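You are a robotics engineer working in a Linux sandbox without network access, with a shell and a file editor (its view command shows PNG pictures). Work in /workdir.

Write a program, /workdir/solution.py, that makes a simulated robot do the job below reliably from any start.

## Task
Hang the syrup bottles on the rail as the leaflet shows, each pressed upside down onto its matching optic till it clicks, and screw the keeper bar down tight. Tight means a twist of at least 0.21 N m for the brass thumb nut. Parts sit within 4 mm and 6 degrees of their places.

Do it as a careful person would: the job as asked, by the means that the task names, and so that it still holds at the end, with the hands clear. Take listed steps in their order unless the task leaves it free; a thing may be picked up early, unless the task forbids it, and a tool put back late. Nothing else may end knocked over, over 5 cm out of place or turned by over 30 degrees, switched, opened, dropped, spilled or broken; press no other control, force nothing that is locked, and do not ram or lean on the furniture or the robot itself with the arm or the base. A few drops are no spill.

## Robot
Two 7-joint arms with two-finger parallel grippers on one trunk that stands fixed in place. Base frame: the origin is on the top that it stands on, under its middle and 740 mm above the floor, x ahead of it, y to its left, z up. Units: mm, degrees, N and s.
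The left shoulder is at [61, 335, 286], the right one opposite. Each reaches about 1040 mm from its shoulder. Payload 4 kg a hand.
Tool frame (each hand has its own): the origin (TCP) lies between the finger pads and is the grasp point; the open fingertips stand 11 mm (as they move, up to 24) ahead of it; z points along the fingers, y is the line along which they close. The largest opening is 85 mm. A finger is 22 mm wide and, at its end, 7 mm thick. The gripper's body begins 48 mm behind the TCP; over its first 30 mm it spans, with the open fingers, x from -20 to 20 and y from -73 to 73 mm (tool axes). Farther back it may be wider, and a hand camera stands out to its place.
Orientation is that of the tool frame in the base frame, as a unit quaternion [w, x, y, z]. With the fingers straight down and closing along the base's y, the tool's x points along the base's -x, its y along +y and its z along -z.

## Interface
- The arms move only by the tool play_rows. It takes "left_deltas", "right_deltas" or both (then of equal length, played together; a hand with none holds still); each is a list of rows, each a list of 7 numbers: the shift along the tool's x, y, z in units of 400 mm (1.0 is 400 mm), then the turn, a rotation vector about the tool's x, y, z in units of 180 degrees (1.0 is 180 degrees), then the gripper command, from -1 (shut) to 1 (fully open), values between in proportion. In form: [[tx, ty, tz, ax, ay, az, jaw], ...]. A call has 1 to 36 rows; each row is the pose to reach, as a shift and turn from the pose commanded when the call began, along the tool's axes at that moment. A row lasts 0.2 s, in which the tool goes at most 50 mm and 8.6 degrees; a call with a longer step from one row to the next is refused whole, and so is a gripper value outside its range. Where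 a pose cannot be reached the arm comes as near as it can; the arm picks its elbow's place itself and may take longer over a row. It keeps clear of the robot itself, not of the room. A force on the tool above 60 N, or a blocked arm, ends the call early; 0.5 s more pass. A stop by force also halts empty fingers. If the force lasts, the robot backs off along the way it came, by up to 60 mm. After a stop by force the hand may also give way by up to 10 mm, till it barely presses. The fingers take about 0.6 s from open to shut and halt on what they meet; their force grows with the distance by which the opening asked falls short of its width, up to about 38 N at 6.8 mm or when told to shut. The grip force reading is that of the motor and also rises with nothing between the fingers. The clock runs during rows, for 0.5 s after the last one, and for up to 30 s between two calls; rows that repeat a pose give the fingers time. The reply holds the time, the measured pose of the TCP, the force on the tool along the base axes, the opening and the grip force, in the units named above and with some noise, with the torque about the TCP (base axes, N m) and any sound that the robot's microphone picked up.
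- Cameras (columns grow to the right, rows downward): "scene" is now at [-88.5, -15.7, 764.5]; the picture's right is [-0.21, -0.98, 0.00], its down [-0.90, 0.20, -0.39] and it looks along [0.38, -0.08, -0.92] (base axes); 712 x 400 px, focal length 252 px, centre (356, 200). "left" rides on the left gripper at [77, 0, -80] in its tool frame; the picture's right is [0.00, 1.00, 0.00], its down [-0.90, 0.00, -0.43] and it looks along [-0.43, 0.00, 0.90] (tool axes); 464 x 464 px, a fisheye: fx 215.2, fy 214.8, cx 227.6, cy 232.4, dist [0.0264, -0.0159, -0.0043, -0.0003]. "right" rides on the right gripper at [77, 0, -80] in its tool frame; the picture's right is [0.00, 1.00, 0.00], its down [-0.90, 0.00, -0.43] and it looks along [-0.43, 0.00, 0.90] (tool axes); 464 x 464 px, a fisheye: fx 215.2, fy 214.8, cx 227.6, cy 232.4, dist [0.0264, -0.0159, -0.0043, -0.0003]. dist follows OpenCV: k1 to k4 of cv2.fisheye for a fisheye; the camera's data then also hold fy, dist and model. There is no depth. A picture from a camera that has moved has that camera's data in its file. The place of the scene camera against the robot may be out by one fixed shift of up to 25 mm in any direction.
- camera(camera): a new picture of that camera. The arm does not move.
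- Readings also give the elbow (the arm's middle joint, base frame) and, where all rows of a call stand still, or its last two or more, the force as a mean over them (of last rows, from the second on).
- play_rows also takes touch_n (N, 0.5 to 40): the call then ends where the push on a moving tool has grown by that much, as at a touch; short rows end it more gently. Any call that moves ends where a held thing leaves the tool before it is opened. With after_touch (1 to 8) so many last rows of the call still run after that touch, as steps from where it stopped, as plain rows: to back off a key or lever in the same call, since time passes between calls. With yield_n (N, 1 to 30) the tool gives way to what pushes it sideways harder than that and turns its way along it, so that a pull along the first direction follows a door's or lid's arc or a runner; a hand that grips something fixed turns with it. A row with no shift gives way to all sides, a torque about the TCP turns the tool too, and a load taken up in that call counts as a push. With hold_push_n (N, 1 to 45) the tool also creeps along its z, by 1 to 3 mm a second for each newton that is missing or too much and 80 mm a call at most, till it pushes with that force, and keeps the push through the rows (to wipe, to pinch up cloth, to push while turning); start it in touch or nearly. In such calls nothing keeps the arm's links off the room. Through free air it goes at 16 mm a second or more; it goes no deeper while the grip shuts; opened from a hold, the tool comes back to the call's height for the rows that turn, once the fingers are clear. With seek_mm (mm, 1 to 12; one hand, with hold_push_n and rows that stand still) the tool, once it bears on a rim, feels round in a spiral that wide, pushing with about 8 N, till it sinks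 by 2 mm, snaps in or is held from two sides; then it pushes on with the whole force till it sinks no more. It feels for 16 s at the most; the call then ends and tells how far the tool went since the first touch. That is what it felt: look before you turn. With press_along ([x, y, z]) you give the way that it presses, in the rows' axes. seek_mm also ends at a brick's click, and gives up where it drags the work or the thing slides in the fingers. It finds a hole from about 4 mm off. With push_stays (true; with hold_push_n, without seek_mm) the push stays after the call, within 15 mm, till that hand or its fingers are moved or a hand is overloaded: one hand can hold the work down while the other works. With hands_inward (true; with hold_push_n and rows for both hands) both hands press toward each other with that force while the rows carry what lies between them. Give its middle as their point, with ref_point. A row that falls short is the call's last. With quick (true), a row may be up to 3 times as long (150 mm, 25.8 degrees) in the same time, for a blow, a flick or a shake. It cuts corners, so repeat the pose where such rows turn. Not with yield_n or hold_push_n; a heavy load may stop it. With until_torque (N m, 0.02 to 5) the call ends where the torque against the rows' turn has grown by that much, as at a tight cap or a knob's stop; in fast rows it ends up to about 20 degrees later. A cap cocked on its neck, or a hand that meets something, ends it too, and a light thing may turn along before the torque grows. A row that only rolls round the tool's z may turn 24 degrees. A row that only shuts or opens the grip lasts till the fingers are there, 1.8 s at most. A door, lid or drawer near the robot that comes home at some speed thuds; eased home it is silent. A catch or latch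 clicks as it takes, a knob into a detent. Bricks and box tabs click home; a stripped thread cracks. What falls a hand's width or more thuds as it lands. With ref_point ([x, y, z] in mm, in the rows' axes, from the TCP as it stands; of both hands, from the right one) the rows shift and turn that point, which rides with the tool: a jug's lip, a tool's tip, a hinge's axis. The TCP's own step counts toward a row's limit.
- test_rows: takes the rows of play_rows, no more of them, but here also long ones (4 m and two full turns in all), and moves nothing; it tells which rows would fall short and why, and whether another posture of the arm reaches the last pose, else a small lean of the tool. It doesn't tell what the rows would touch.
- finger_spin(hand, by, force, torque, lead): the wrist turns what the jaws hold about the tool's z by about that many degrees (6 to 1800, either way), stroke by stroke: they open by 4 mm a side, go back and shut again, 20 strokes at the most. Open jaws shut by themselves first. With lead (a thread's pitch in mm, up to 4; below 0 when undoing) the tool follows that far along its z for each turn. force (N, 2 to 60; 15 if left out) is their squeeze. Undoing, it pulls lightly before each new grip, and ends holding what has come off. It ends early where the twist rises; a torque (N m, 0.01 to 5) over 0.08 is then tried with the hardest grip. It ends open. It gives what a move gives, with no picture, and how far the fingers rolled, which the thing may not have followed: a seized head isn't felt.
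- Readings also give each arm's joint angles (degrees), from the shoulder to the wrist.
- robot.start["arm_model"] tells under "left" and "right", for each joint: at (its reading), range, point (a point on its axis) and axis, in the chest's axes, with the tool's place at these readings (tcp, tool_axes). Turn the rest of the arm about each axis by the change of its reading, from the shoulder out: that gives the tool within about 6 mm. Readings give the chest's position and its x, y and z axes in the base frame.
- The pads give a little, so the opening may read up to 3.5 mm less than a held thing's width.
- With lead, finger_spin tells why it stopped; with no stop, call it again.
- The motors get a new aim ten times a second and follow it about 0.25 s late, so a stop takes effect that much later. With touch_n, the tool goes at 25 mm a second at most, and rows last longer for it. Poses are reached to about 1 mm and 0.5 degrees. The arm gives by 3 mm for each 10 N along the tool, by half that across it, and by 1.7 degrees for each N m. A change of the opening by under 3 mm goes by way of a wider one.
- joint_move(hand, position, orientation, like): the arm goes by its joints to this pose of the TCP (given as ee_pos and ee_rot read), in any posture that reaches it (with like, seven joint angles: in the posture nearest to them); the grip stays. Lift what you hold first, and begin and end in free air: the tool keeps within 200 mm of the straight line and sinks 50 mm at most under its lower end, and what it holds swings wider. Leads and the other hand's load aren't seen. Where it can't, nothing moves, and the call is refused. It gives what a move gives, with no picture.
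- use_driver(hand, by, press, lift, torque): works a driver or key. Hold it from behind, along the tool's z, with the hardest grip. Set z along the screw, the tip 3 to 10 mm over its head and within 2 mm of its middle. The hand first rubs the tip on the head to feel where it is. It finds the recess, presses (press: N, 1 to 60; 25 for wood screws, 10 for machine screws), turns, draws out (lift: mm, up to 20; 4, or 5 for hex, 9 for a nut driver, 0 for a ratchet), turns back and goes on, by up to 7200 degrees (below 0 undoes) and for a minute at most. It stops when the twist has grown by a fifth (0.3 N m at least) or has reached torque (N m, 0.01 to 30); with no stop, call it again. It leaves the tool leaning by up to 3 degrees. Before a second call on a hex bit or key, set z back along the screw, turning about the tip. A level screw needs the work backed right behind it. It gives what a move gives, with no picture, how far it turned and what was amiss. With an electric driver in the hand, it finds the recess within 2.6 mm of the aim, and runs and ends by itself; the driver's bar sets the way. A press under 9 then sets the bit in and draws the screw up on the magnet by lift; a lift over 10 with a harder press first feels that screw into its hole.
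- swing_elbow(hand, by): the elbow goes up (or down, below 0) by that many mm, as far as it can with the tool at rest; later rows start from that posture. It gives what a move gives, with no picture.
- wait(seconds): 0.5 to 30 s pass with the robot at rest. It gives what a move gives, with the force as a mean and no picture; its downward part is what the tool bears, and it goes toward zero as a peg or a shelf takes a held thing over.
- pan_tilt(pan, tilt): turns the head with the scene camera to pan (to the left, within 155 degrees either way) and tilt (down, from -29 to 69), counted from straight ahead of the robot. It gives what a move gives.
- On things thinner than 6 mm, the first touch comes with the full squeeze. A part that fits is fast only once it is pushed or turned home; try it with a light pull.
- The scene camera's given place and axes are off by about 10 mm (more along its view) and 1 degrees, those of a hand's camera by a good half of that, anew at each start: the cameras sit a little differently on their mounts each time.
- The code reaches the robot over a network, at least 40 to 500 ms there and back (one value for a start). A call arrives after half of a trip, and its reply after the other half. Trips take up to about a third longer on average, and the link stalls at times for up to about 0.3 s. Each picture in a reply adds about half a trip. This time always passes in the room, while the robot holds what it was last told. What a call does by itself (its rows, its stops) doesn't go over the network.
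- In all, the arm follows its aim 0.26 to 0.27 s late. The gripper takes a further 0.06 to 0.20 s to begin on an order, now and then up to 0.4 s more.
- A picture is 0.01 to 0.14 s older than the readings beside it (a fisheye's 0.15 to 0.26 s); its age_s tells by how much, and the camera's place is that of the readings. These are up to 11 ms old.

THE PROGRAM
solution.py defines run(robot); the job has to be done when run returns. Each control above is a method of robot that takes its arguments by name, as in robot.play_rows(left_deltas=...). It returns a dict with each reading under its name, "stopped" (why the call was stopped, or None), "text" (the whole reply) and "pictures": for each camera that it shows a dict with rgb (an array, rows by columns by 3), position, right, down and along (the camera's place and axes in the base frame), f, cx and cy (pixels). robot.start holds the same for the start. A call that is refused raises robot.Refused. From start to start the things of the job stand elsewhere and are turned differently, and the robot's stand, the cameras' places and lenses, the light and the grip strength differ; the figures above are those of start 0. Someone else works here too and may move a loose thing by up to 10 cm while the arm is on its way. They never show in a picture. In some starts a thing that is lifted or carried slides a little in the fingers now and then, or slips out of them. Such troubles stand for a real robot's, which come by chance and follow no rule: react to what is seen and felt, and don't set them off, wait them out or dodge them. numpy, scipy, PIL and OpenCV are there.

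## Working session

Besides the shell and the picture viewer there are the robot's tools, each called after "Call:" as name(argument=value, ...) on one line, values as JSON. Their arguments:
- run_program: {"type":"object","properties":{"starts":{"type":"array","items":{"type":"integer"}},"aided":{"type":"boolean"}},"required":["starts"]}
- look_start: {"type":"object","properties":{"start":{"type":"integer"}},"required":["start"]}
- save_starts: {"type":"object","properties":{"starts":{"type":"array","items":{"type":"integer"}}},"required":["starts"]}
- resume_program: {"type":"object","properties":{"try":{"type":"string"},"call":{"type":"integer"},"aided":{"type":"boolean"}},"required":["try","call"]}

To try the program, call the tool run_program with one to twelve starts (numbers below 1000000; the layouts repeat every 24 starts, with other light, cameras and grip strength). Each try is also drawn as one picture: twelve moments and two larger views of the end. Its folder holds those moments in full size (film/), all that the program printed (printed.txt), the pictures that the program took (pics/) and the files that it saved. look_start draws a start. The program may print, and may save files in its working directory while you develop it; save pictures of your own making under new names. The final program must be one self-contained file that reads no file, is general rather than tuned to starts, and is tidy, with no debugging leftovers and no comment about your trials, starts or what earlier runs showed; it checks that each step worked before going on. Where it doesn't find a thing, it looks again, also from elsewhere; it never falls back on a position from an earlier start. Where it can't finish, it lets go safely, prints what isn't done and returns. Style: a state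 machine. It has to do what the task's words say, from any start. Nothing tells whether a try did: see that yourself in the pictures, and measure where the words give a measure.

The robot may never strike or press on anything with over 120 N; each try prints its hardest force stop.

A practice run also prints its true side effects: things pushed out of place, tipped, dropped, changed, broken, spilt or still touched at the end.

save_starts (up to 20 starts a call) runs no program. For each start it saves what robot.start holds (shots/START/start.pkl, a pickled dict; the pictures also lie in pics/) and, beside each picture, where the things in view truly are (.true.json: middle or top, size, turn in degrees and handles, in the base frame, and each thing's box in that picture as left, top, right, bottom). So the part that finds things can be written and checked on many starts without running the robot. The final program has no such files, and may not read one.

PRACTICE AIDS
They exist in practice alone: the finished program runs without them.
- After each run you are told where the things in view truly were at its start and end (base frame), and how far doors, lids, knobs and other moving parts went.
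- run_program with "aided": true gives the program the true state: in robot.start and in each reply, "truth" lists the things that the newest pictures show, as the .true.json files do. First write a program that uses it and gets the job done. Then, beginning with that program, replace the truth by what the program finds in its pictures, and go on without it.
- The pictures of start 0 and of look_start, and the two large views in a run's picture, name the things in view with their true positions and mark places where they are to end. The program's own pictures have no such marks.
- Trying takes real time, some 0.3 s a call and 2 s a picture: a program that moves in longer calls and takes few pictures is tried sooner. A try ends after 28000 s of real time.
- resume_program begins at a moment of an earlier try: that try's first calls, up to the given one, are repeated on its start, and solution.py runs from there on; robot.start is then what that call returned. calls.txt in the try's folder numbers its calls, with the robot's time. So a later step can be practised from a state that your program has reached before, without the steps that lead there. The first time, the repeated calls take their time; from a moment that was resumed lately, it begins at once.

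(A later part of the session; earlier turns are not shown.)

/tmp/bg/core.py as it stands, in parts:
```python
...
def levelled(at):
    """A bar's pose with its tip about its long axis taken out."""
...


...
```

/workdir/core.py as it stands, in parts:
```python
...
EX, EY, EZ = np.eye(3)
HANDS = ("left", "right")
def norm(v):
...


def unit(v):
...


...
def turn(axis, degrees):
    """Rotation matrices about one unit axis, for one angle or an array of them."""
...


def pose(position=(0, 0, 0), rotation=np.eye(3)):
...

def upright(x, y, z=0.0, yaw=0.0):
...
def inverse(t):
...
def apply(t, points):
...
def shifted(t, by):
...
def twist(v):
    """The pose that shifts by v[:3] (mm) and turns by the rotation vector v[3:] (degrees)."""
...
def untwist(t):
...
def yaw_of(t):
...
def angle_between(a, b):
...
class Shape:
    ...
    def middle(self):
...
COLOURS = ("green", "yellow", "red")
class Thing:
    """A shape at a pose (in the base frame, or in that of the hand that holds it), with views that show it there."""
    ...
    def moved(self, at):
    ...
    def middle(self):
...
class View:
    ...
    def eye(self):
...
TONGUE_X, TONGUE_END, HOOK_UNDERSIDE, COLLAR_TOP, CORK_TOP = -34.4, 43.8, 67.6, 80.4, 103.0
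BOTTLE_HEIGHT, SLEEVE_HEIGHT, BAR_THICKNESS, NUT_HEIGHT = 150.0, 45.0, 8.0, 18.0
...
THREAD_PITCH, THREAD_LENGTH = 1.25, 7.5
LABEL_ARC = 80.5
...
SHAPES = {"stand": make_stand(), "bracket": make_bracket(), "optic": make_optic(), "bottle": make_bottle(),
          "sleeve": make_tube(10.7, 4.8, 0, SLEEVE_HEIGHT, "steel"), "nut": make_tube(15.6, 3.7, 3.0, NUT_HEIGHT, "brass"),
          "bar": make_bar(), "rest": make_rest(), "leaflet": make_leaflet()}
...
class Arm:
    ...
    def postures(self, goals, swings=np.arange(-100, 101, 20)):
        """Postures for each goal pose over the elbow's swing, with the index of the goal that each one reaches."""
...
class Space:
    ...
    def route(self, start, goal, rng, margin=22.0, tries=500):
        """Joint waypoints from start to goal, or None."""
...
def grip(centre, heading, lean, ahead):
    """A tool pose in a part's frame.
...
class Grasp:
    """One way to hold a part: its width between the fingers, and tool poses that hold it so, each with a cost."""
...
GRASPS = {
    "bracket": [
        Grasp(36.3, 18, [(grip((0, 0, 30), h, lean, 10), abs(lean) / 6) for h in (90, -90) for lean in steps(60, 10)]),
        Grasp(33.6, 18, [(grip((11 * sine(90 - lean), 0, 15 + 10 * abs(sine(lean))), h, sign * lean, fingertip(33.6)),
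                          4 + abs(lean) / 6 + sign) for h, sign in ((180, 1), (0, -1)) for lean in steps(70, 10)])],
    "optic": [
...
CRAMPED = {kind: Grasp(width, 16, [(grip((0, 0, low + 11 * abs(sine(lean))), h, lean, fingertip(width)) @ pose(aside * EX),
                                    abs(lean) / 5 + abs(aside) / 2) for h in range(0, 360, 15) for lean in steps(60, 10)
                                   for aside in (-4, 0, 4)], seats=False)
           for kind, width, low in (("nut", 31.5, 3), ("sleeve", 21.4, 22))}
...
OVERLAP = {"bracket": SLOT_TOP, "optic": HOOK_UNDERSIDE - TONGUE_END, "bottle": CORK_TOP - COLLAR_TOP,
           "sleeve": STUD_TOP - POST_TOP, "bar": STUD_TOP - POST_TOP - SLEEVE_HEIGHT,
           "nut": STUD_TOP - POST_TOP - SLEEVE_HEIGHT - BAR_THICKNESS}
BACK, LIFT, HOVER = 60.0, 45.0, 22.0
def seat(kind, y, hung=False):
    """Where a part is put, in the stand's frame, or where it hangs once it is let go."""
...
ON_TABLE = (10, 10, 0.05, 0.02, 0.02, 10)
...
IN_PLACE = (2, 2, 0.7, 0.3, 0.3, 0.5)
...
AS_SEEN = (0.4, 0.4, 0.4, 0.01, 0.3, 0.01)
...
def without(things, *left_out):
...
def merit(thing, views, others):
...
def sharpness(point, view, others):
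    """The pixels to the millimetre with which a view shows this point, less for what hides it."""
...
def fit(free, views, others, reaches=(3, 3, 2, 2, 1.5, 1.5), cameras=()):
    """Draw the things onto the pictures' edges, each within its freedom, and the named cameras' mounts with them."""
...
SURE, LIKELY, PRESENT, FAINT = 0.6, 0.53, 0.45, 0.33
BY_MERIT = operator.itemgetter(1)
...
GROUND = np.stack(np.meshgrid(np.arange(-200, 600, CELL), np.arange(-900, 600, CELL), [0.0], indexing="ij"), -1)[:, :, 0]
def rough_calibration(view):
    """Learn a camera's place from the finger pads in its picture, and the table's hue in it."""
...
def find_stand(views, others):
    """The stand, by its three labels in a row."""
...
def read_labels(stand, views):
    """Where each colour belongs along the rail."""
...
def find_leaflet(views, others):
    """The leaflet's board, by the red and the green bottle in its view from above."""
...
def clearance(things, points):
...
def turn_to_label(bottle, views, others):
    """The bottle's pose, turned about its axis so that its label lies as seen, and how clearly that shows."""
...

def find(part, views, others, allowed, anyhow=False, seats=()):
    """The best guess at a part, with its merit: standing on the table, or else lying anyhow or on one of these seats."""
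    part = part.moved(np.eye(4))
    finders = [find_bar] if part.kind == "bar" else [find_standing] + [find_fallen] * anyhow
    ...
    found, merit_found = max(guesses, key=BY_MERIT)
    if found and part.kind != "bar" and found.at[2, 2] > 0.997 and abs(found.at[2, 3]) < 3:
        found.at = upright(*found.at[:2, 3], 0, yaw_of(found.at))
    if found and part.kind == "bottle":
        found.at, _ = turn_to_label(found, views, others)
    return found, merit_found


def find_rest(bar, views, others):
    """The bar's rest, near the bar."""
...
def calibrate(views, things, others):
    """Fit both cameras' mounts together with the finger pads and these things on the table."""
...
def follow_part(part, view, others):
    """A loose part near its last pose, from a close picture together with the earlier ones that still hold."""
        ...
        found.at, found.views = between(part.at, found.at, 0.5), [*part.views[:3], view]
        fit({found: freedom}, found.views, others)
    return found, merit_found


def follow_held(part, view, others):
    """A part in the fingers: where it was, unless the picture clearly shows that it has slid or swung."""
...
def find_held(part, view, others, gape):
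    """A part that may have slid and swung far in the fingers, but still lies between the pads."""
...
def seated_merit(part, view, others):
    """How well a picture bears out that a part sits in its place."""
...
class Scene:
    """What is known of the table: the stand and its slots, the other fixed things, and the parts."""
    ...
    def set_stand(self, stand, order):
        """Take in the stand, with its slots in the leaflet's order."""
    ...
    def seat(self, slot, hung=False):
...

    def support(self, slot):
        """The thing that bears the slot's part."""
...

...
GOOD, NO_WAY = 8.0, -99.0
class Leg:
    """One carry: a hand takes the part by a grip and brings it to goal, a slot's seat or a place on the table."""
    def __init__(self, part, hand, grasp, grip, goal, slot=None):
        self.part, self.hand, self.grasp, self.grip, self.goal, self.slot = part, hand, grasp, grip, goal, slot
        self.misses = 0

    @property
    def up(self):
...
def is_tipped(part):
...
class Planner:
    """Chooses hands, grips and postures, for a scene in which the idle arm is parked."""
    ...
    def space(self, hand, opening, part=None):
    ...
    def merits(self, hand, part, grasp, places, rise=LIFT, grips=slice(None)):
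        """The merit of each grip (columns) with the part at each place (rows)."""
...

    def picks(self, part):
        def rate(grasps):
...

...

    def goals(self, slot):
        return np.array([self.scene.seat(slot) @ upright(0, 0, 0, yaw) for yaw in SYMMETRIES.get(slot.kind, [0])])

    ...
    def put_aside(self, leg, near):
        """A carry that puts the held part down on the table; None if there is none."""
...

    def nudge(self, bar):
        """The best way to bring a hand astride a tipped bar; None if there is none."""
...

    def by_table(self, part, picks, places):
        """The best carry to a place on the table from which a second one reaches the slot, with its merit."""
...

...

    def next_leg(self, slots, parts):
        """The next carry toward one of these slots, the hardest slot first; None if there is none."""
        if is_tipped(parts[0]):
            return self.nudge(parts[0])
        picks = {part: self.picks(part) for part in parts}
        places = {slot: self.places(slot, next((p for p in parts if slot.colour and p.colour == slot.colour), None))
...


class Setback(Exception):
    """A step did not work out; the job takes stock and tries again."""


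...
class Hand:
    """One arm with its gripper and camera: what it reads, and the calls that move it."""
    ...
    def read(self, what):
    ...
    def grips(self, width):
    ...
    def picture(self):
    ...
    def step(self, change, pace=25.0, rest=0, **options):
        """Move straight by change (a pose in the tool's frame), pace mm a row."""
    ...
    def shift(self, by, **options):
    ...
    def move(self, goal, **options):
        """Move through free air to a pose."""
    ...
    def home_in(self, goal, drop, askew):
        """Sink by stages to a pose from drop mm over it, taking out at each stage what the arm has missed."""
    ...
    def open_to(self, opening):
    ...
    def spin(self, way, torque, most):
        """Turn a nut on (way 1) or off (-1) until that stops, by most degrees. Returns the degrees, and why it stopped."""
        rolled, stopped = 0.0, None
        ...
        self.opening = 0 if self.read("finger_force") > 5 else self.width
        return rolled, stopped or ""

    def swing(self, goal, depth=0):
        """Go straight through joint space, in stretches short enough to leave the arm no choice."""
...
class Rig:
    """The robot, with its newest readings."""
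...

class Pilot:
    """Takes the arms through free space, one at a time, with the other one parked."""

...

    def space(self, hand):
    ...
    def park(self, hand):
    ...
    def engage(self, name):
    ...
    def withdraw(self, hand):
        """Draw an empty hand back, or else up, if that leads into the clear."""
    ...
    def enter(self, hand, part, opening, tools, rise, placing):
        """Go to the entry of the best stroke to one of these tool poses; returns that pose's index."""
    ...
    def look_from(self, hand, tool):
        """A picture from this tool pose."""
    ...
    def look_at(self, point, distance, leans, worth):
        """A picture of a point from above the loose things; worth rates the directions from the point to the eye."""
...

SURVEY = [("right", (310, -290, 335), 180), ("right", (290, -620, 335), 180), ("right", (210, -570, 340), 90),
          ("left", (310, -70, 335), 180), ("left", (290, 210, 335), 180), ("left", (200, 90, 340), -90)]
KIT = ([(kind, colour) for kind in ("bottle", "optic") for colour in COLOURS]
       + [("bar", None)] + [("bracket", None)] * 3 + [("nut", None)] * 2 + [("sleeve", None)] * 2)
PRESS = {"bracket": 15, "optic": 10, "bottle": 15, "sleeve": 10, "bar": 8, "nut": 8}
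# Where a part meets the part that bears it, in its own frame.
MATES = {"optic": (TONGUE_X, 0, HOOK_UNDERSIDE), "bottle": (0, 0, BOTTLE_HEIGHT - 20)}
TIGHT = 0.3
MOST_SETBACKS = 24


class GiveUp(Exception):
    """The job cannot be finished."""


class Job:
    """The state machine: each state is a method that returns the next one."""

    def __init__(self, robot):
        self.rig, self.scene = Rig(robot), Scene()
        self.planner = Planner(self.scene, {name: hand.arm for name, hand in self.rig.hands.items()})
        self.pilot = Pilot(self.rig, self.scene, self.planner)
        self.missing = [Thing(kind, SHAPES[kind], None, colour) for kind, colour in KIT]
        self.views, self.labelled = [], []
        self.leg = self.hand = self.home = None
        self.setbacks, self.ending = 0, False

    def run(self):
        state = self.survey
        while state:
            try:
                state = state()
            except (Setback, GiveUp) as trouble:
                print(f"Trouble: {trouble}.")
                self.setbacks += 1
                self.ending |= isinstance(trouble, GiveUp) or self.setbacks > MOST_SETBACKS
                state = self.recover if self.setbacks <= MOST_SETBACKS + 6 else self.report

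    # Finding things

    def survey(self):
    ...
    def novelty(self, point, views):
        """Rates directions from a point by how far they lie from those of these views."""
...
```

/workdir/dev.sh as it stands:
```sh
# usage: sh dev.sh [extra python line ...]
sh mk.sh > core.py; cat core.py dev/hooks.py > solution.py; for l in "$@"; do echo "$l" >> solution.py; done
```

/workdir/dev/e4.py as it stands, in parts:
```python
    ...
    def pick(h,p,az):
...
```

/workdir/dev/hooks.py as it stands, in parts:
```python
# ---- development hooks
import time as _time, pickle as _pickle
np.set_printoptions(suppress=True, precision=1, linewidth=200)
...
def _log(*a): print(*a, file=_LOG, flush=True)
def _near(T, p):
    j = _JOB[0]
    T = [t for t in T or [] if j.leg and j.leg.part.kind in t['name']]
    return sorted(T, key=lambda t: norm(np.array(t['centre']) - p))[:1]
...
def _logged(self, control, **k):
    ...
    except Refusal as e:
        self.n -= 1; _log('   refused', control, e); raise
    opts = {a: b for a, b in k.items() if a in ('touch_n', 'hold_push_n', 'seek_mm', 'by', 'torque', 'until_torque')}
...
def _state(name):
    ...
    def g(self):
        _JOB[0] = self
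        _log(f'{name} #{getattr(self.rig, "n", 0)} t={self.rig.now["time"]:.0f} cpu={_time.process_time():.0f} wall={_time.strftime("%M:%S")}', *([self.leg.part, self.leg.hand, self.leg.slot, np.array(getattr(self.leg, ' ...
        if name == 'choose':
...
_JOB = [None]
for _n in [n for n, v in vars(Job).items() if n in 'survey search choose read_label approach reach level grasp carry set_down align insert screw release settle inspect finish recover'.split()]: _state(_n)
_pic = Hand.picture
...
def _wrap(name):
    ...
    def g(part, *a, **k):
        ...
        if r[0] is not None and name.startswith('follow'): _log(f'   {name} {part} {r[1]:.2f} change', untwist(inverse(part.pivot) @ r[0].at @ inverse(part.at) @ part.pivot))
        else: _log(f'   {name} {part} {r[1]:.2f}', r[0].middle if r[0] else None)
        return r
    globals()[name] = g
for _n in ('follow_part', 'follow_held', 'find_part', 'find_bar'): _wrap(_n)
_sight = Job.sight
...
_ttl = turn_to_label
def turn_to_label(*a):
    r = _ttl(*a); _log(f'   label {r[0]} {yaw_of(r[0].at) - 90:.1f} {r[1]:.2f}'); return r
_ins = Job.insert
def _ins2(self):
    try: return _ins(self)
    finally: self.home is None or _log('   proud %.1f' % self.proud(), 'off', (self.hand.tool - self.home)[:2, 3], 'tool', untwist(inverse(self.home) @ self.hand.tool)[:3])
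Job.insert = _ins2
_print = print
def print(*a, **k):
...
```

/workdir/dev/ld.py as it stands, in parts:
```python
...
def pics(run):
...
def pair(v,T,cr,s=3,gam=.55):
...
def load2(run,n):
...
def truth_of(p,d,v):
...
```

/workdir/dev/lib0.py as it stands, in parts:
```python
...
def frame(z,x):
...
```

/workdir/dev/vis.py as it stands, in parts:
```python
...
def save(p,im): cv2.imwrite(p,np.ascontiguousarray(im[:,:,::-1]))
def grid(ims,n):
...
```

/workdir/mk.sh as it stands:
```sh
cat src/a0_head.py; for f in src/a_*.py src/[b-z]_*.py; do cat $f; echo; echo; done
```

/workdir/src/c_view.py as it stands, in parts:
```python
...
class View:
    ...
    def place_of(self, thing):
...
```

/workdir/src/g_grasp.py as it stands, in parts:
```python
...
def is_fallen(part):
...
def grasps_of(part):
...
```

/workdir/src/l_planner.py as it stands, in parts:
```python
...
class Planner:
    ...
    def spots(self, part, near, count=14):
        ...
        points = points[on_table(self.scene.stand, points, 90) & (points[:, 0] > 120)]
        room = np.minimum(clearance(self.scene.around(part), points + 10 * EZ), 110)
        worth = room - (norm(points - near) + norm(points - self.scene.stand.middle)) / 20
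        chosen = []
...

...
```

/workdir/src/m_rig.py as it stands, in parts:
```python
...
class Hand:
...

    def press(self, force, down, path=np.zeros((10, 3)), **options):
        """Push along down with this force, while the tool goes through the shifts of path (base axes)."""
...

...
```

```bash
cd /workdir; cat > /tmp/e1.py <<'EOF'
from dev.ed import *

# ---- i_find: squaring up of poses
sub('i_find', '''def find(part, views, others, allowed, anyhow=False, seats=()):''', '''def squared(part):
    """A part's pose without the slight lean that a fit leaves, if it stands or lies flat."""
    if part.kind == "bar":
        return part.at if is_tipped(part) else levelled(part)
    return upright(*part.at[:2, 3], 0, yaw_of(part.at)) if part.at[2, 2] > 0.997 and abs(part.at[2, 3]) < 3 else part.at


def find(part, views, others, allowed, anyhow=False, seats=()):''')
sub('i_find', '''    if found and part.kind != "bar" and found.at[2, 2] > 0.997 and abs(found.at[2, 3]) < 3:
        found.at = upright(*found.at[:2, 3], 0, yaw_of(found.at))
    if found and part.kind == "bottle":
''', '''    if found:
        found.at = squared(found)
    if found and part.kind == "bottle":
''')
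sub('i_find', '''        fit({found: freedom}, found.views, others)
    return found, merit_found
''', '''        fit({found: freedom}, found.views, others)
    found.at = squared(found)
    return found, merit_found
''')

# ---- k_scene
sub('k_scene', '''    def support(self, slot):''', '''    def slots_for(self, part):
        return [slot for slot in self.next_slots if (slot.kind, slot.colour) == (part.kind, part.colour)]

    def slot_under(self, part):
        """The empty slot on whose seat a loose part stands, if any."""
        for slot in self.slots_for(part):
            off = (part.at - self.seat(slot, hung=True))[:3, 3]
            if norm(off[:2]) < 8 and -5 < off[2] < OVERLAP[part.kind] + 5:
                return slot
        return None

    def support(self, slot):''')

# ---- l_planner
sub('l_planner', '''        self.misses = 0

''', '''
    def adopt(self, gape):
        """Go on with the grip as it is, now that the part has slid in the fingers."""
        seats = self.grasp.seats and abs(gape - self.grasp.width) < 3.5 and self.part.kind != "nut"
        self.grip = inverse(self.part.at)
        self.grasp = Grasp(gape, 20, [(self.grip, 0)], seats)

''')
cut('l_planner', '    def picks(self, part):', '    def goals(self, slot):', '''    def rate(self, part, grasps):
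        return {(hand, grasp): self.merits(hand, part, grasp, part.at[None])[0] for hand in HANDS for grasp in grasps}

    def picks(self, part):
        picks = self.rate(part, grasps_of(part))
        if part.kind in CRAMPED and not is_fallen(part) and max(merits.max() for merits in picks.values()) < GOOD:
            picks.update(self.rate(part, [CRAMPED[part.kind]]))
        return picks

''')
cut('l_planner', '    def nudge(self, bar):', '    def by_table(', '''    def in_place(self, part, grasps, slot=None):
        """The best way to take hold of a part that is not to be lifted; None if there is none."""
        (hand, grasp), merits = max(self.rate(part, grasps).items(), key=lambda pick: (pick[1] - pick[0][1].costs).max())
        if merits.max() <= NO_WAY:
            return None
        goal = pose(self.scene.seat(slot, hung=True)[:3, 3], part.at[:3, :3]) if slot else part.at
        return Leg(part, hand, grasp, grasp.grips[(merits - grasp.costs).argmax()], goal, slot)

''')
sub('l_planner', '''        if is_tipped(parts[0]):
            return self.nudge(parts[0])
''', '''        for part in parts:
            slot = self.scene.slot_under(part)
            if slot:
                return self.in_place(part, [grasp for grasp in GRASPS[part.kind] if grasp.seats], slot)
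            if is_tipped(part):
                return self.in_place(part, grasps_of(part))
''')
sub('l_planner', '''        room = np.minimum(clearance(self.scene.around(part), points + 10 * EZ), 110)
''', '''        for _, failed in self.failures:
            points = points[norm((points - failed[:3, 3])[:, :2]) > 50]
        room = np.minimum(clearance(self.scene.around(part), points + 10 * EZ), 110)
''')

# ---- p_job
open('src/p_job.py', 'w').write('''SURVEY = [("right", (310, -290, 335), 180), ("right", (290, -620, 335), 180), ("right", (210, -570, 340), 90),
          ("left", (310, -70, 335), 180), ("left", (290, 210, 335), 180), ("left", (200, 90, 340), -90)]
SWEEP = [(x, y, 30) for x in (140, -80) for y in (0, 280, -280, 520, -520)]
KIT = ([(kind, colour) for kind in ("bottle", "optic") for colour in COLOURS]
       + [("bar", None)] + [("bracket", None)] * 3 + [("nut", None)] * 2 + [("sleeve", None)] * 2)
PRESS = {"bracket": 15, "optic": 12, "bottle": 15, "sleeve": 10, "bar": 8, "nut": 8}
WIGGLE = np.sin(np.linspace(0, 2 * np.pi, 18))[:, None]
# Where a part meets the part that bears it, in its own frame.
MATES = {"optic": (TONGUE_X, 0, HOOK_UNDERSIDE), "bottle": (0, 0, BOTTLE_HEIGHT - 20)}
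TIGHT = 0.3
MOST_SETBACKS = 30


class GiveUp(Exception):
    """The job cannot be finished."""


class Job:
    """The state machine: each state is a method that returns the next one."""

    def __init__(self, robot):
        self.rig, self.scene = Rig(robot), Scene()
        self.planner = Planner(self.scene, {name: hand.arm for name, hand in self.rig.hands.items()})
        self.pilot = Pilot(self.rig, self.scene, self.planner)
        self.missing = [Thing(kind, SHAPES[kind], None, colour) for kind, colour in KIT]
        self.views, self.labelled = [], []
        self.leg = self.hand = self.home = None
        self.misses, self.setbacks, self.ending = 0, 0, False

    def run(self):
        state = self.survey
        while state:
            try:
                state = state()
            except (Setback, GiveUp) as trouble:
                print(f"Trouble: {trouble}.")
                self.setbacks += 1
                self.ending |= isinstance(trouble, GiveUp) or self.setbacks > MOST_SETBACKS
                state = self.recover if self.setbacks <= MOST_SETBACKS + 8 else self.report

    # Finding things

    def survey(self):
        """Look over the whole table, and find the stand, the leaflet and the parts."""
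        scene = self.scene
        self.views = [hand.view(self.rig.robot.start["pictures"][name]) for name, hand in self.rig.hands.items()]
        for view in self.views:
            rough_calibration(view)
        for aside in ((0, 0, 0), (50, -60, 20), (-30, 70, 20)):
            for name, position, heading in SURVEY:
                self.views.append(self.pilot.look_from(self.pilot.engage(name), grip(np.add(position, aside), heading, 0, 0)))
            stand, merit_found = find_stand(self.views, scene.things)
            if merit_found > PRESENT:
                break
        else:
            raise GiveUp("the stand was not found")
        calibrate(self.views, [stand], scene.things)
        scene.set_stand(stand, read_labels(stand, self.views))
        leaflet, merit_found = find_leaflet(self.views, scene.things)
        if merit_found > PRESENT:
            scene.fixtures.append(leaflet)
        for part in list(self.missing):
            found, merit_found = find(part, self.views, scene.things, scene.free_ground)
            if merit_found > LIKELY:
                self.enlist(part, found)
        calibrate(self.views, [stand] + [part for part in scene.parts if part.kind != "bar"], scene.things)
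        self.pilot.unseen = []
        return self.search

    def enlist(self, part, found):
        """Count a missing part as found."""
        scene = self.scene
        self.missing.remove(part)
        scene.parts.append(found)
        if part.kind == "bar" and all(thing.kind != "rest" for thing in scene.fixtures):
            rest, merit_found = find_rest(found, self.views, scene.things)
            scene.fixtures += [rest] * (merit_found > FAINT)

    def lose(self, part, views):
        """Count a part as missing; only these pictures are still true."""
        for slot in self.scene.slots:
            slot.part = None if slot.part is part else slot.part
        self.scene.parts.remove(part)
        self.missing.append(part)
        self.views = views

    def search(self):
        """Look for a missing part: close up wherever there is a hint of it, and else all over the table."""
        if not self.missing:
            return self.choose
        scene, part = self.scene, self.missing[0]
        seats = [scene.seat(slot, hung=True) for slot in scene.slots_for(part)]
        sweep, allowed, best = list(apply(scene.stand.at, SWEEP)), scene.free_ground, (None, PRESENT)
        if part.at is not None:
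            last = np.r_[part.middle[:2], 30]
            sweep = [last] + sorted(sweep, key=lambda point: norm(point - last))
        sweep = itertools.cycle(sweep)
        for _ in range(20):
            found, merit_found = find(part, self.views, scene.things, allowed, True, seats) if self.views else (None, 0)
            close = merit_found > FAINT and sum(sharpness(found.middle, view, scene.things) > 0.7 for view in self.views)
            best = max(best, (found, merit_found * (close > 1)), key=BY_MERIT)
            if best[1] > LIKELY:
                break
            if close > 2:
                allowed = allowed & (norm((GROUND - found.middle)[..., :2]) > 25)
                seats = [place for place in seats if norm((place - found.at)[:2, 3]) > 10]
            point, distance = (found.middle, 210) if merit_found > FAINT and close <= 2 else (next(sweep), 280)
            with contextlib.suppress(Refusal):
                self.views.append(self.pilot.look_at(point, distance, (-20, 0, 20), novelty(point, self.views)))
        if best[0] is None:
            raise GiveUp(f"the {part} was not found")
        self.enlist(part, best[0])
        return self.search

    def track(self, part, view):
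        """Correct a loose part's pose by a new picture. Returns whether it is still where it was."""
        others = without(self.scene.things, part)
        found, merit_found = follow_part(part, view, others)
        if merit_found < SURE:
            around = self.scene.free_ground & (norm((GROUND - part.middle)[..., :2]) < 140)
            other, merit_other = find(part, [view], others, around)
            if merit_other > max(LIKELY, merit_found + 0.05) and norm(other.middle - found.middle) > 4:
                merit_found = 0.0
        if merit_found > PRESENT:
            part.at, part.views = found.at, found.views
            return True
        print(f"The {part} is not where it was.")
        self.lose(part, [view])
        return False

    def read_label(self):
        """Look at a bottle from the side until it is clear which way its label faces."""
        bottle = self.leg.part
        point, views, facings = apply(bottle.at, (0, 0, 60)), [], []
        while len(views) < 5 and (len(facings) < 2 or angle_between(*facings[-2:]) > 5):
            edges, new = turn(EZ, [-LABEL_ARC, LABEL_ARC]) @ bottle.at[:3, 0], novelty(point, views)
            views.append(self.pilot.look_at(point, 230, (-25, -10), lambda ways: 60 * (ways @ edges.T).max(1) + new(ways)))
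            if not self.track(bottle, views[-1]):
                return self.search
            others = without(self.scene.things, bottle)
            turned, clarity = turn_to_label(bottle, views[-1:], others)
            if clarity > 0.4:
                seen = bottle.moved(turned)
                fit({seen: ON_TABLE}, views[-1:], others)
                facings.append(seen.at[:3, 0])
            bottle.at = turned if clarity > 0.4 else turn_to_label(bottle, views, others)[0]
        if facings:
            x, y, _ = np.sum(facings[-2:], axis=0)
            bottle.at = upright(*bottle.at[:3, 3], np.degrees(np.arctan2(y, x)))
        self.labelled.append(bottle)
        return self.choose

    # Taking a part up

    def choose(self):
        """Decide on the next carry."""
        slots = self.scene.next_slots
        if not slots:
            return self.finish
        leg = self.leg = self.planner.next_leg(slots, [part for part in self.scene.loose if part.kind == slots[0].kind])
        if leg is None:
            raise GiveUp(f"no hand can bring the {slots[0]} to its place")
        if leg.part.kind == "bottle" and leg.slot and not is_fallen(leg.part) and leg.part not in self.labelled:
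            return self.read_label
        return self.approach

    def approach(self):
        """Bring the open hand before the part, and see that the part is still there."""
        leg, part = self.leg, self.leg.part
        hand = self.hand = self.pilot.engage(leg.hand)
        hand.open_to(leg.grasp.opening)
        planned = part.at @ leg.grip
        self.pilot.enter(hand, part, leg.grasp.opening, planned[None], LIFT, placing=False)
        if not self.track(part, hand.picture()):
            return self.search
        change = untwist(inverse(planned) @ part.at @ leg.grip)
        return self.choose if norm(change[:3]) > 8 or norm(change[3:]) > 8 else self.reach

    def reach(self):
        """Bring the fingers round the part."""
        part, hand = self.leg.part, self.hand
        tool = part.at @ self.leg.grip
        self.views, part.views = [], []
        hand.move(tool @ pose(-0.7 * BACK * EZ))
        hand.step(inverse(hand.tool) @ tool, touch_n=5)
        if norm(hand.tool[:3, 3] - tool[:3, 3]) > 4:
            raise Setback(f"the fingers met something on their way to the {part}")
        return self.level if is_tipped(part) else self.grasp

    def level(self):
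        """Push a bar that leans on its rest away from it, so that it comes to lie flat."""
        hand, bar = self.hand, self.leg.part
        downhill, flat = unit(bar.at[:3, 2] * [1, 1, 0]), levelled(bar)
        hand.shift(26 * downhill, pace=3, touch_n=12)
        hand.shift(-10 * downhill, pace=4)
        bar.at = shifted(flat, 13 * downhill - flat[2, 3] * EZ)
        return self.release

    def grasp(self):
        """Take the part, and lift it unless it already stands on its seat."""
        leg, hand, part = self.leg, self.hand, self.leg.part
        hand.open_to(0)
        if not hand.grips(leg.grasp.width):
            raise Setback(f"the fingers did not close on the {part}")
        on_seat, self.home = self.scene.slot_under(part), shifted(hand.tool, (leg.goal - part.at)[2, 3] * EZ)
        offset = untwist(inverse(hand.tool) @ part.at @ leg.grip)
        part.at, part.hand = twist(offset * [1, 0, 1, 0, 1, 0]) @ inverse(leg.grip), hand.name
        self.labelled, self.misses, self.rig.sounds = without(self.labelled, part), 0, ""
        if on_seat:
            return self.press
        hand.move(shifted(hand.tool, LIFT * EZ))
        return self.carry

    def carry(self):
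        """Bring the part over its goal."""
        leg = self.leg
        goals = self.planner.goals(leg.slot) if leg.slot else leg.goal[None]
        leg.goal = goals[self.pilot.enter(self.hand, leg.part, leg.grasp.opening, goals @ leg.grip, leg.rise, placing=True)]
        return self.align if leg.slot else self.set_down

    # Putting it down

    def look_at_load(self):
        """Take a picture, and correct by it how the part sits in the fingers."""
        leg, hand, part = self.leg, self.hand, self.leg.part
        view, others = hand.picture(), without(self.scene.things, part)
        if not hand.loaded:
            raise Setback(f"the fingers no longer hold the {part}")
        found, merit_found = follow_held(part, view, others)
        if merit_found < PRESENT or not hand.grips(leg.grasp.width):
            other, merit_other = find_held(part, view, others, hand.gape)
            found = other if merit_other > max(PRESENT, merit_found + 0.1) else found
        part.at = found.at
        slide = untwist(part.at @ leg.grip)
        if norm(slide[:3]) > 7 or norm(slide[3:]) > 5 or not hand.grips(leg.grasp.width):
            leg.adopt(hand.gape)
            raise Setback(f"the {part} has slid in the fingers")
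        return view

    def set_down(self):
        """Lower the part onto the table."""
        leg, hand, part = self.leg, self.hand, self.leg.part
        self.look_at_load()
        hand.move(shifted(leg.goal @ inverse(part.at), (LIFT - 10) * EZ), pace=15, touch_n=10)
        touched = hand.shift(-(LIFT + 5) * EZ, pace=4, touch_n=3)
        off = (hand.tool @ part.at - leg.goal)[:3, 3]
        if not hand.loaded or self.misses < 6 and (not touched or off[2] > 9):
            hand.move(shifted(hand.tool, LIFT * EZ), pace=15)
            raise Setback(f"the {part} did not come to stand on the table")
        part.at, part.hand = shifted(leg.goal, off * [1, 1, 0]), None
        return self.release

    def sight(self):
        """Where the tool must be for the held part to sit in its slot, from a picture of both."""
        leg, view, goal = self.leg, self.look_at_load(), self.leg.goal
        held = leg.part.moved(leg.part.at)
        if held.kind in MATES:
            support = self.scene.support(leg.slot)
            seen, mate = support.moved(support.at), apply(goal, MATES[held.kind])
            others = without(self.scene.things, leg.part, support)
            fit({held: AS_SEEN, seen: IN_PLACE}, [view], others)
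            if merit(seen, [view], [held, *others]) < FAINT:
                self.lose(support, [])
                raise Setback(f"the {support} is no longer in its place")
            goal = shifted(goal, apply(seen.at @ inverse(support.at), mate) - mate)
        return goal @ inverse(held.at)

    def align(self):
        """Bring the part just over its seat."""
        self.hand.move(shifted(self.sight(), (OVERLAP[self.leg.part.kind] + 9) * self.leg.up), pace=10, touch_n=10)
        return self.insert

    def proud(self):
        """How far the tool stands above the place where its part is home; for a nut, where its thread begins."""
        return (self.hand.tool - self.home)[:3, 3] @ self.leg.up - THREAD_LENGTH * (self.leg.part.kind == "nut")

    def insert(self):
        """Lower the part onto its seat, feeling for the way in if it stands up on a rim."""
        hand, kind, up = self.hand, self.leg.part.kind, self.leg.up
        self.home, self.rig.sounds = self.sight(), ""
        hand.home_in(shifted(self.home, (OVERLAP[kind] + 2) * up), 4, 0.15 if kind == "bar" else 0.4)
        hand.shift(-(OVERLAP[kind] + 4) * up, pace=3, touch_n=4)
        if hand.loaded and self.proud() > max(OVERLAP[kind] - 10, 3):
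            hand.press(PRESS[kind], -up, seek_mm=4)
        return self.press

    def press(self):
        """Press the part home: straight at first, then with a wiggle, or harder for a bottle's click."""
        leg, hand, kind = self.leg, self.hand, self.leg.part.kind
        wiggle = np.vstack([2.5 * WIGGLE * leg.goal[:3, 0], 1.5 * WIGGLE * leg.goal[:3, 1]])
        firm = 35 if kind == "bottle" else PRESS[kind]
        for force, path in ((PRESS[kind], AT_REST), (firm, AT_REST), (firm, wiggle)):
            if hand.loaded:
                hand.press(force, -leg.up, path)
            clicked = "snap" in self.rig.sounds or "click" in self.rig.sounds
            allowed = 3 if kind != "bottle" or clicked else 1.5 if force == firm else -99
            if hand.grips(leg.grasp.width) and -6 < self.proud() < allowed:
                return self.screw if kind == "nut" else self.seated
        hand.move(shifted(self.home, (OVERLAP[kind] + HOVER) * leg.up), pace=5, touch_n=25)
        raise Setback(f"the {leg.part} did not go home")

    def screw(self):
        """Run the nut down its stud until it is tight on the bar."""
        hand, whole = self.hand, 360 * THREAD_LENGTH / THREAD_PITCH
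        rolled, stopped = hand.spin(1, TIGHT, 1.3 * whole)
        if "torque asked" in stopped and rolled > 0.7 * whole and self.proud() < 2.5 - THREAD_LENGTH:
            return self.seated
        hand.spin(-1, 2 * TIGHT, 1.5 * whole)
        hand.shift((self.home - hand.tool)[2, 3] * EZ + (OVERLAP["nut"] + HOVER) * EZ, pace=5, touch_n=10)
        raise Setback(f"the nut did not run down tight in {rolled:.0f} degrees")

    def seated(self):
        """Count the part as home."""
        leg = self.leg
        leg.part.at, leg.part.hand, leg.slot.part = self.scene.seat(leg.slot, hung=True), None, leg.part
        return self.release

    def release(self):
        """Open the fingers and draw back."""
        leg, hand = self.leg, self.hand
        hand.open_to(leg.grasp.opening)
        hand.move(hand.tool @ pose(-BACK * EZ), pace=15)
        return self.inspect if leg.slot else self.settle

    def settle(self):
        """See that the part lies as it was put."""
        return self.search if not self.track(self.leg.part, self.hand.picture()) or self.missing else self.choose

    def inspect(self):
        """See that the part sits in its slot, from other places if the first one leaves a doubt."""
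        part, views = self.leg.part, [self.hand.picture()]
        while seated_merit(part, views[-1], without(self.scene.things, part)) < PRESENT:
            if len(views) == 3:
                print(f"The {part} has not stayed in its place.")
                self.lose(part, views)
                return self.search
            views.append(self.pilot.look_at(part.middle, 200, (-25, -10, 5), novelty(part.middle, views)))
        return self.choose

    # Setbacks, and the end

    def recover(self):
        """Go on from a setback: with the load if there is one, or else get the empty hand clear and look about."""
        leg, hand = self.leg, self.hand
        if leg and leg.part.hand and hand.loaded:
            return self.retry
        self.leg = None
        if leg and leg.part.hand:
            print(f"The {leg.part} has left the fingers.")
            leg.part.at, leg.part.hand = hand.tool @ leg.part.at, None
            self.lose(leg.part, [])
        elif leg:
            self.planner.failures.append((leg.hand, leg.part.at @ leg.grip))
        if leg and hand and hand.name == leg.hand:
            hand.open_to(max(hand.opening, leg.grasp.opening))
            self.pilot.withdraw(hand)
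        return self.finish if self.ending else self.search if self.scene.stand else self.survey

    def retry(self):
        """Carry the load to its slot once more, or put it aside if that has little promise."""
        leg, hand = self.leg, self.hand
        self.look_at_load()
        self.misses += 1
        if self.misses > 2 or self.ending or self.missing or not (leg.slot and leg.grasp.seats):
            self.planner.failures.append((hand.name, leg.goal @ leg.grip))
            self.leg = self.planner.put_aside(leg, hand.tool[:3, 3]) or leg
        return self.carry

    def finish(self):
        """Take both hands clear of the work."""
        self.leg, self.ending = None, True
        for hand in self.rig.hands.values():
            self.pilot.park(hand)
        return self.report

    def report(self):
        undone = [str(slot) for slot in self.scene.slots if slot.part is None] if self.scene.slots else ["everything"]
        print("Not done: " + ", ".join(undone) + "." if undone else "Done: the bottles hang, and both nuts are tight.")
''')
sub('m_rig', 'class Setback(Exception):', 'AT_REST = np.zeros((10, 3))\n\n\nclass Setback(Exception):')
sub('m_rig', 'path=np.zeros((10, 3))', 'path=AT_REST')
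sub('n_pilot', 'class Pilot:', '''def novelty(point, views):
    """A rating of the directions from a point, by how far they lie from those of these views."""
    seen = unit(np.array([view.eye[:3, 3] for view in views] + [point - EZ]) - point)
    return lambda ways: angle_between(ways[:, None], seen).min(1).clip(0, 45)


class Pilot:''')
EOF
python -c "exec(open('/tmp/e1.py').read())"; sh mk.sh > core.py; python dev/lint.py core.py
```

```text
undefined set()
unused []
long lines 24 max 130
```

```bash
cd /workdir; cat > /tmp/e2.py <<'EOF'
from dev.ed import *
sub('p_job', '''        if not self.missing:
            return self.choose
''', '''        if self.ending or not self.missing:
            return self.choose
''')
sub('p_job', '''        if not slots:
            return self.finish
''', '''        if self.ending or not slots:
            return self.finish
''')
sub('p_job', '''        return self.search if not self.track(self.leg.part, self.hand.picture()) or self.missing else self.choose
''', '''        self.track(self.leg.part, self.hand.picture())
        return self.search
''')
sub('p_job', '''        return self.finish if self.ending else self.search if self.scene.stand else self.survey
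''', '''        return self.search if self.scene.stand or self.ending else self.survey
''')
sub('p_job', 'scene.things) > 0.7 for view', 'scene.things) > 0.62 for view')
sub('p_job', '-6 < self.proud() < allowed', '-9 < self.proud() < allowed')
sub('p_job', '''        rolled, stopped = hand.spin(1, TIGHT, 1.3 * whole)
        if "torque asked" in stopped and rolled > 0.7 * whole and self.proud() < 2.5 - THREAD_LENGTH:
''', '''        if "torque asked" in hand.spin(1, TIGHT, 1.3 * whole) and self.proud() < 2.5 - THREAD_LENGTH:
''')
sub('p_job', '''        hand.shift((self.home - hand.tool)[2, 3] * EZ + (OVERLAP["nut"] + HOVER) * EZ, pace=5, touch_n=10)
        raise Setback(f"the nut did not run down tight in {rolled:.0f} degrees")
''', '''        hand.shift((OVERLAP["nut"] + HOVER - THREAD_LENGTH - self.proud()) * EZ, pace=5, touch_n=10)
        raise Setback("the nut did not run down tight")
''')
sub('m_rig', 'by most degrees. Returns the degrees, and why it stopped."""', 'by most degrees. Returns why it stopped."""')
sub('m_rig', 'return rolled, stopped or ""', 'return stopped or ""')
sub('p_job', '''            self.leg = self.planner.put_aside(leg, hand.tool[:3, 3]) or leg
''', '''            self.leg = self.planner.put_aside(leg, hand.tool[:3, 3]) or leg
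        if self.missing and self.leg.slot:
            raise GiveUp(f"there is no room to put the {leg.part} aside")
''')

H='dev/hooks.py'
sub(H, "self.leg.slot, np.array(getattr(self.leg, 'merit', 0)), 'z'", "self.leg.slot, 'z'")
sub(H, "set_down align insert screw release settle inspect finish recover'", "set_down align insert press screw release settle inspect finish recover retry'")
sub(H, "_log('   refused', control, e); raise", "_log('   refused', control, e, np.array(k.get('like', [])), 'from', np.array(self.now[k.get('hand', 'left') + '_joint angles'])); raise")
sub(H, "('follow_part', 'follow_held', 'find_part', 'find_bar')", "('follow_part', 'follow_held', 'find', 'find_held')")
sub(H, "r[0].middle if r[0] else None)", "r[0].middle if r[0] else None, *(['z', r[0].at[:3, 2] * 10] if r[0] else []))")
sub(H, '''def turn_to_label(*a):
    r = _ttl(*a); _log(f'   label {r[0]} {yaw_of(r[0].at) - 90:.1f} {r[1]:.2f}'); return r''', '''def turn_to_label(*a):
    r = _ttl(*a); _log(f'   label {a[0]} {yaw_of(r[0]) - 90:.1f} {r[1]:.2f}'); return r''')
sub(H, '''_ins = Job.insert
def _ins2(self):
    try: return _ins(self)
    finally: self.home is None or _log('   proud %.1f' % self.proud(), 'off', (self.hand.tool - self.home)[:2, 3], 'tool', untwist(inverse(self.home) @ self.hand.tool)[:3])
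Job.insert = _ins2
''', '''_press = Hand.press
def _press2(self, *a, **k):
    r = _press(self, *a, **k); j = _JOB[0]
    _log('   proud %.1f' % j.proud(), 'off', (self.tool - j.home)[:2, 3], 'tool', untwist(inverse(j.home) @ self.tool)[:3]); return r
Hand.press = _press2
_merit = merit
def merit(thing, views, others):
    r = _merit(thing, views, others)
    if _sys._getframe(1).f_code.co_name == 'sight': _log(f'   support {thing} {r:.2f}')
    return r
''')
sub(H, 'import time as _time,', 'import sys as _sys, time as _time,')
sub(H, '''    T = [t for t in T or [] if j.leg and j.leg.part.kind in t['name']]''', '''    kind = j.missing[0].kind if j.missing and j.scene.stand else j.leg.part.kind if j.leg else '?'
    T = [t for t in T or [] if kind in t['name']]''')
open(H,'a').write('''DROPS = []
_travel = Pilot.travel
def _travel2(self, hand, postures):
    j = _JOB[0]
    if hand.loaded and j.leg and j.leg.slot and j.leg.part.kind in DROPS:
        path = self.space(hand).route(hand.joints, postures[0], self.rng)
        if path:
            DROPS.remove(j.leg.part.kind)
            share = np.random.default_rng(int(j.rig.now['time'] * 10)).uniform(0.05, 0.95) * (len(path) - 1); i = int(share)
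            for w in path[1:i + 1] + [path[i] + (path[i + 1] - path[i]) * (share - i)]: hand.swing(w)
            _log('   TEST DROP at', apply(hand.tool, j.leg.part.middle))
            hand.open_to(hand.width + 12); hand.open_to(0)
            raise Setback('test drop')
    return _travel(self, hand, postures)
Pilot.travel = _travel2
''')
EOF
python -c "exec(open('/tmp/e2.py').read())"; sh mk.sh > core.py; python dev/lint.py core.py; cat dev/p2.py dev/s11.py dev/r7.py dev/t1.py; ls dev dev/scenes
```

```text
undefined set()
unused []
long lines 23 max 130
from core import *
from dev.p1 import world
import pickle,time,sys,os
def scene(s):
    S=Scene(); f=f'dev/scenes/{s}.pkl'; W=world(s)
    if os.path.exists(f): fx=[Thing(k,SHAPES[k],at,c) for k,at,c in pickle.load(open(f,'rb')) if k in('stand','leaflet')]
    else:
        xy={22:(180,-40)}.get(s,(180,-240)); fx=[Thing('stand',SHAPES['stand'],upright(*xy))]
        fx.append(Thing('leaflet',SHAPES['leaflet'],upright(60,-615 if s!=22 else -450,6.8,10 if s!=22 else 0)@pose((-60*(s==22),0,0),turn(EY,-30))))
    S.set_stand(fx[0],{'green':88.,'yellow':0.,'red':-88.}); S.fixtures+=fx[1:]+[Thing('rest',SHAPES['rest'],fx[0].at@upright(220,0))]
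    for w in W:
        if w.kind not in('optic','bottle'): w.colour=None
    S.parts=W; return S
def desc(leg):
    g=leg.goal@leg.grip; z=g[:3,2]
    return f"{leg.part.kind[:3]}{'' if not leg.slot else int(leg.slot.y)}{'~' if not leg.slot else ''}{leg.hand[0].upper()}{leg.merit[0]:.0f}/{leg.merit[1]:.0f}"
def play(s):
    d=pickle.load(open(f'shots/{s}/start.pkl','rb')); S=scene(s); P=Planner(S,{h:Arm(h,d) for h in HANDS}); out=[]; t0=time.time()
    while S.next_slots and len(out)<30:
        slots=S.next_slots; parts=[p for p in S.loose if p.kind==slots[0].kind]
        leg=P.next_leg(slots,parts)
        if leg is None:
            sl=slots[0]; out.append(f'FAIL:{sl}'); sl.part=[p for p in parts if p.colour==sl.colour][0]; sl.part.at=S.seat(sl); continue
        out.append(desc(leg)); leg.part.at=leg.goal
        if leg.slot: leg.slot.part=leg.part
    print(s,f'{time.time()-t0:.0f}s',' '.join(out),flush=True)
if __name__=='__main__':
    for s in map(int,sys.argv[1:]): play(s)
# held parts: where the picture puts them against the truth, along and across the ray
from dev.ld import *
import sys
R={}
for run in sys.argv[1:]:
    for n in sorted(pics(run))[6:]:
        v,T,p,d=load2(run,n)
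        if p is None or not p.hand: continue
        t=truth_of(p,d,v)
        if t is None or t['tilt']>6 and t['tilt']<170: continue
        c=np.array(t['centre'])+[0,0,1.5*(p.kind=='nut')+(p.kind=='bottle')*(1 if t['tilt']>90 else -1)]; tr=apply(inverse(v.tool),c)
        e0=p.middle-tr; O=without(T,p)
        a,ma=best_of(p,[v],O,[([p.at],STILL)],IN_FINGERS)
        b,mb=best_of(p,[v],O,[([p.at],lattice((12,1),(0,1),(12,1)))],SLID)
        ray=unit((p.middle-MOUNT[:3,3])*[1,0,1]); B=np.array([ray,np.cross(EY,ray)])
        R.setdefault(p.kind,[]).append(np.r_[B@e0,B@(a.middle-tr),B@(b.middle-tr),mb-ma])
        if mb-ma>.04: print(run,n,p,R[p.kind][-1],flush=True)
for k,e in R.items(): e=np.array(e); print(k,len(e),'mean',e.mean(0),'sd',e.std(0))
from dev.ld import *
import sys
ims=[]; w=int(sys.argv[1])
for a in sys.argv[2:]:
    r,n=a.split(':'); v,T,p,d=load(glob.glob(f'runs/{r}')[0][5:],int(n))
    if p is not None and not p.hand and p.kind!='bar': p.at=follow_part(p,v,without(T,p))[0].at
    ims+=pair(v,T,crop(v,p,w) if w<232 else (0,0,464,464),max(1,232//w),.6)
V.save('v/a.png',V.grid(ims,4))
# fallen finds on logged pictures:  run kind[:colour] n n n
from dev.ld import *
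import sys
def test(run,kc,N,show=True):
    kind,_,col=kc.partition(':'); VS=[]
    for n in N: v,T,p,d=load2(run,n); VS.append(v)
    S=Scene(); S.stand=next(t for t in T if t.kind=='stand'); S.fixtures=[t for t in T if t.kind in('leaflet',)]
    T=[t for t in T if not t.hand]
    t0=time.process_time(); f,m=find(Thing(kind,SHAPES[kind],None,col or None),VS,T,S.free_ground,True)
    print(run,kc,N,'%.2f'%m,f.middle,'axis',f.at[:3,2],'x',f.at[:3,0],'cpu %.1f'%(time.process_time()-t0))
    print('    truth',[(t['centre'],t['yaw'],t['tilt'],t['foot_top_z']) for t in sorted([t for t in d['truth'] if kind in t['name']],key=lambda t:norm(t['centre']-f.middle))[:1]])
    w=int(np.clip(f.shape.radius*1.1,30,232//2)); w=min([29,39,58,77,116],key=lambda x:abs(x-w))
    return sum([pair(v,T+[f],crop(v,f,w),232//w,.6) for v in f.views[:2]],[])
if __name__=='__main__':
    ims=[]
    for a in sys.argv[1:]:
        r,kc,N=a.split('/'); ims+=test(glob.glob('runs/'+r)[0][5:],kc,[int(n) for n in N.split(',')])
    V.save('v/a.png',V.grid([cv2.resize(i,(464,464)) for i in ims],4))
dev:
a.py
b1.pkl
b1.py
b2.py
b2_1.0.pkl
b2_2.0.pkl
b3.py
b4.py
bundle.py
c1.py
c2.py
c3.py
c4.py
c5.py
c6.py
c7.py
c8.py
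c9.py
dv.py
e1.py
e2.py
e3.py
e4.py
e5.py
e6.py
e7.py
ed.py
fake.py
hooks.py
k1.py
l1.py
l2.py
ld.py
lib0.py
lint.py
p1.py
p2.py
pf.py
q1.py
q2.py
q3.py
q4.py
q5.py
q6.py
q7.py
r1.py
r2.py
r3.py
r4.py
r5.py
r6.py
r7.py
r8.py
s1.py
s10.py
s11.py
s2.py
s3.py
s4.py
s5.py
s6.py
s7.py
s8.py
s9.py
scenes
shapes.py
stands.pkl
t0.py
t1.py
tr.py
vis.py

dev/scenes:
0.pkl
1.pkl
10.pkl
11.pkl
15.pkl
2.pkl
20.pkl
3.pkl
4.pkl
5.pkl
6.pkl
7.pkl
8.pkl
9.pkl
cal_020_start53.pkl
cal_020_start54.pkl
cal_020_start55.pkl
cal_020_start56.pkl
cal_020_start58.pkl
cal_020_start59.pkl
cal_021_start62.pkl
cal_021_start70.pkl
cal_021_start71.pkl
full_010_start48.pkl
full_010_start49.pkl
full_010_start50.pkl
full_010_start51.pkl
full_010_start52.pkl
full_010_start53.pkl
full_010_start54.pkl
full_010_start55.pkl
full_010_start56.pkl
full_010_start57.pkl
full_010_start58.pkl
full_010_start59.pkl
ref_020_start53.pkl
ref_020_start54.pkl
ref_020_start55.pkl
ref_020_start56.pkl
ref_020_start58.pkl
ref_021_start62.pkl
ref_021_start70.pkl
ref_021_start71.pkl
```

```bash
cd /workdir; export OMP_NUM_THREADS=1 OPENBLAS_NUM_THREADS=1; cat > dev/u1.py <<'EOF'
# support and held merits
from dev.ld import *
import sys
H={}
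for run in sys.argv[1:]:
    out=[]
    for n in sorted(pics(run))[6:]:
        v,T,p,d=load2(run,n)
        if p is None or not p.hand: continue
        O=without(T,p); t0=time.process_time()
        f,m=follow_held(p,v,O); H.setdefault(p.kind,[]).append(m)
        sl=untwist(f.at@inverse(p.at))
        if norm(sl[:3])>2.5 or m<.45: print('  held',run,n,p,'%.2f'%m,sl,flush=True)
        if p.kind in MATES:
            mate=apply(v.place_of(p),MATES[p.kind]); below={'optic':'bracket','bottle':'optic'}[p.kind]
            s=min([t for t in T if t.kind==below],key=lambda t:norm(t.middle-mate))
            if norm(s.middle-mate)>130 or s.middle[2]<50: continue
            seen=s.moved(s.at); held=f; oo=without(T,p,s)
            fit({held:AS_SEEN,seen:IN_PLACE},[v],oo)
            out.append(f'{n}:{below[0]}{merit(seen,[v],[held,*oo]):.2f}')
    print(run,' '.join(out),flush=True)
for k,m in H.items(): print(k,len(m),np.round(np.percentile(m,[0,10,50,100])*100))
EOF
python -m dev.u1 021_start62 021_start70 021_start71 020_start53 020_start56 020_start58 2>&1 | tail -40
cat > dev/u2.py <<'EOF'
from dev.ld import *
v,T,p,d=load2('021_start71',532); O=without(T,p); t0=time.process_time()
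f,m=follow_held(p,v,O); print(m,time.process_time()-t0)
g,m=find_held(p,v,O,d['gape']); print(m,untwist(g.at@inverse(p.at)),time.process_time()-t0, apply(v.tool,g.middle),(v.tool@g.at)[:3,2]*10,truth_of(p,d,v))
V.save('v/a.png',V.grid(pair(v,O+[g],(0,0,464,464),1,.6),2))
EOF
python -m dev.u2
```

```text
  held 021_start62 428 green bottle 0.43 [-0.08 -0.   -0.08 -0.   -0.05  0.  ]
021_start62 179:b0.18 182:b0.29 232:b0.71 235:b0.72 284:b0.26 287:b0.30 328:o0.26 331:o0.65 397:o0.26 400:o0.69 466:o0.51 469:o0.54
021_start70 176:b0.76 179:b0.73 210:b0.69 213:b0.66 237:b0.71 240:b0.66 316:o0.60 319:o0.61 394:o0.69 397:o0.73
  held 021_start71 262 green optic 0.69 [ 3.01  0.    1.91  0.    0.09 -0.  ]
  held 021_start71 278 green optic 0.53 [ 2.16 -0.    3.75 -0.   -0.01  0.  ]
  held 021_start71 388 red bottle 0.51 [ 2.91  0.    0.56  0.    0.6  -0.  ]
  held 021_start71 532 green bottle 0.07 [ 0.1  -0.    0.14  0.   -0.02 -0.  ]
021_start71 232:b0.22 235:b0.22 262:b0.08 265:b0.03 278:b0.10 281:b0.08 294:b0.09 297:b0.12 328:b0.19 331:b0.43 361:b0.00 364:b0.22 425:o0.19 428:o0.57 485:o0.23 488:o0.58 532:o0.14
  held 020_start53 202 nut 0.16 [ 0.01 -0.    0.    0.    0.    0.  ]
020_start53 
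  held 020_start56 166 nut 0.15 [ 0.   -0.   -0.    0.    0.01  0.  ]
020_start56 
020_start58 
bracket 28 [62. 69. 73. 81.]
optic 27 [52. 53. 71. 77.]
bottle 22 [ 7. 48. 54. 61.]
sleeve 16 [50. 54. 60. 73.]
bar 8 [61. 62. 73. 84.]
nut 43 [15. 75. 80. 83.]
0.07138309854109656 0.379297669
0.5088116234117518 [-48.47   0.    38.36   0.    30.09   0.  ] 0.6764596299999999 [ 184.95 -160.44  273.74] [ 4.31  1.69 -8.87] {'name': 'green syrup bottle', 'centre': [214.0, -141.0, 305.0], 'size': [50.0, 50.0, 150.0], 'yaw': 97.0, 'tilt': 25, 'foot_top_z': [223.0, 387.0]}
```

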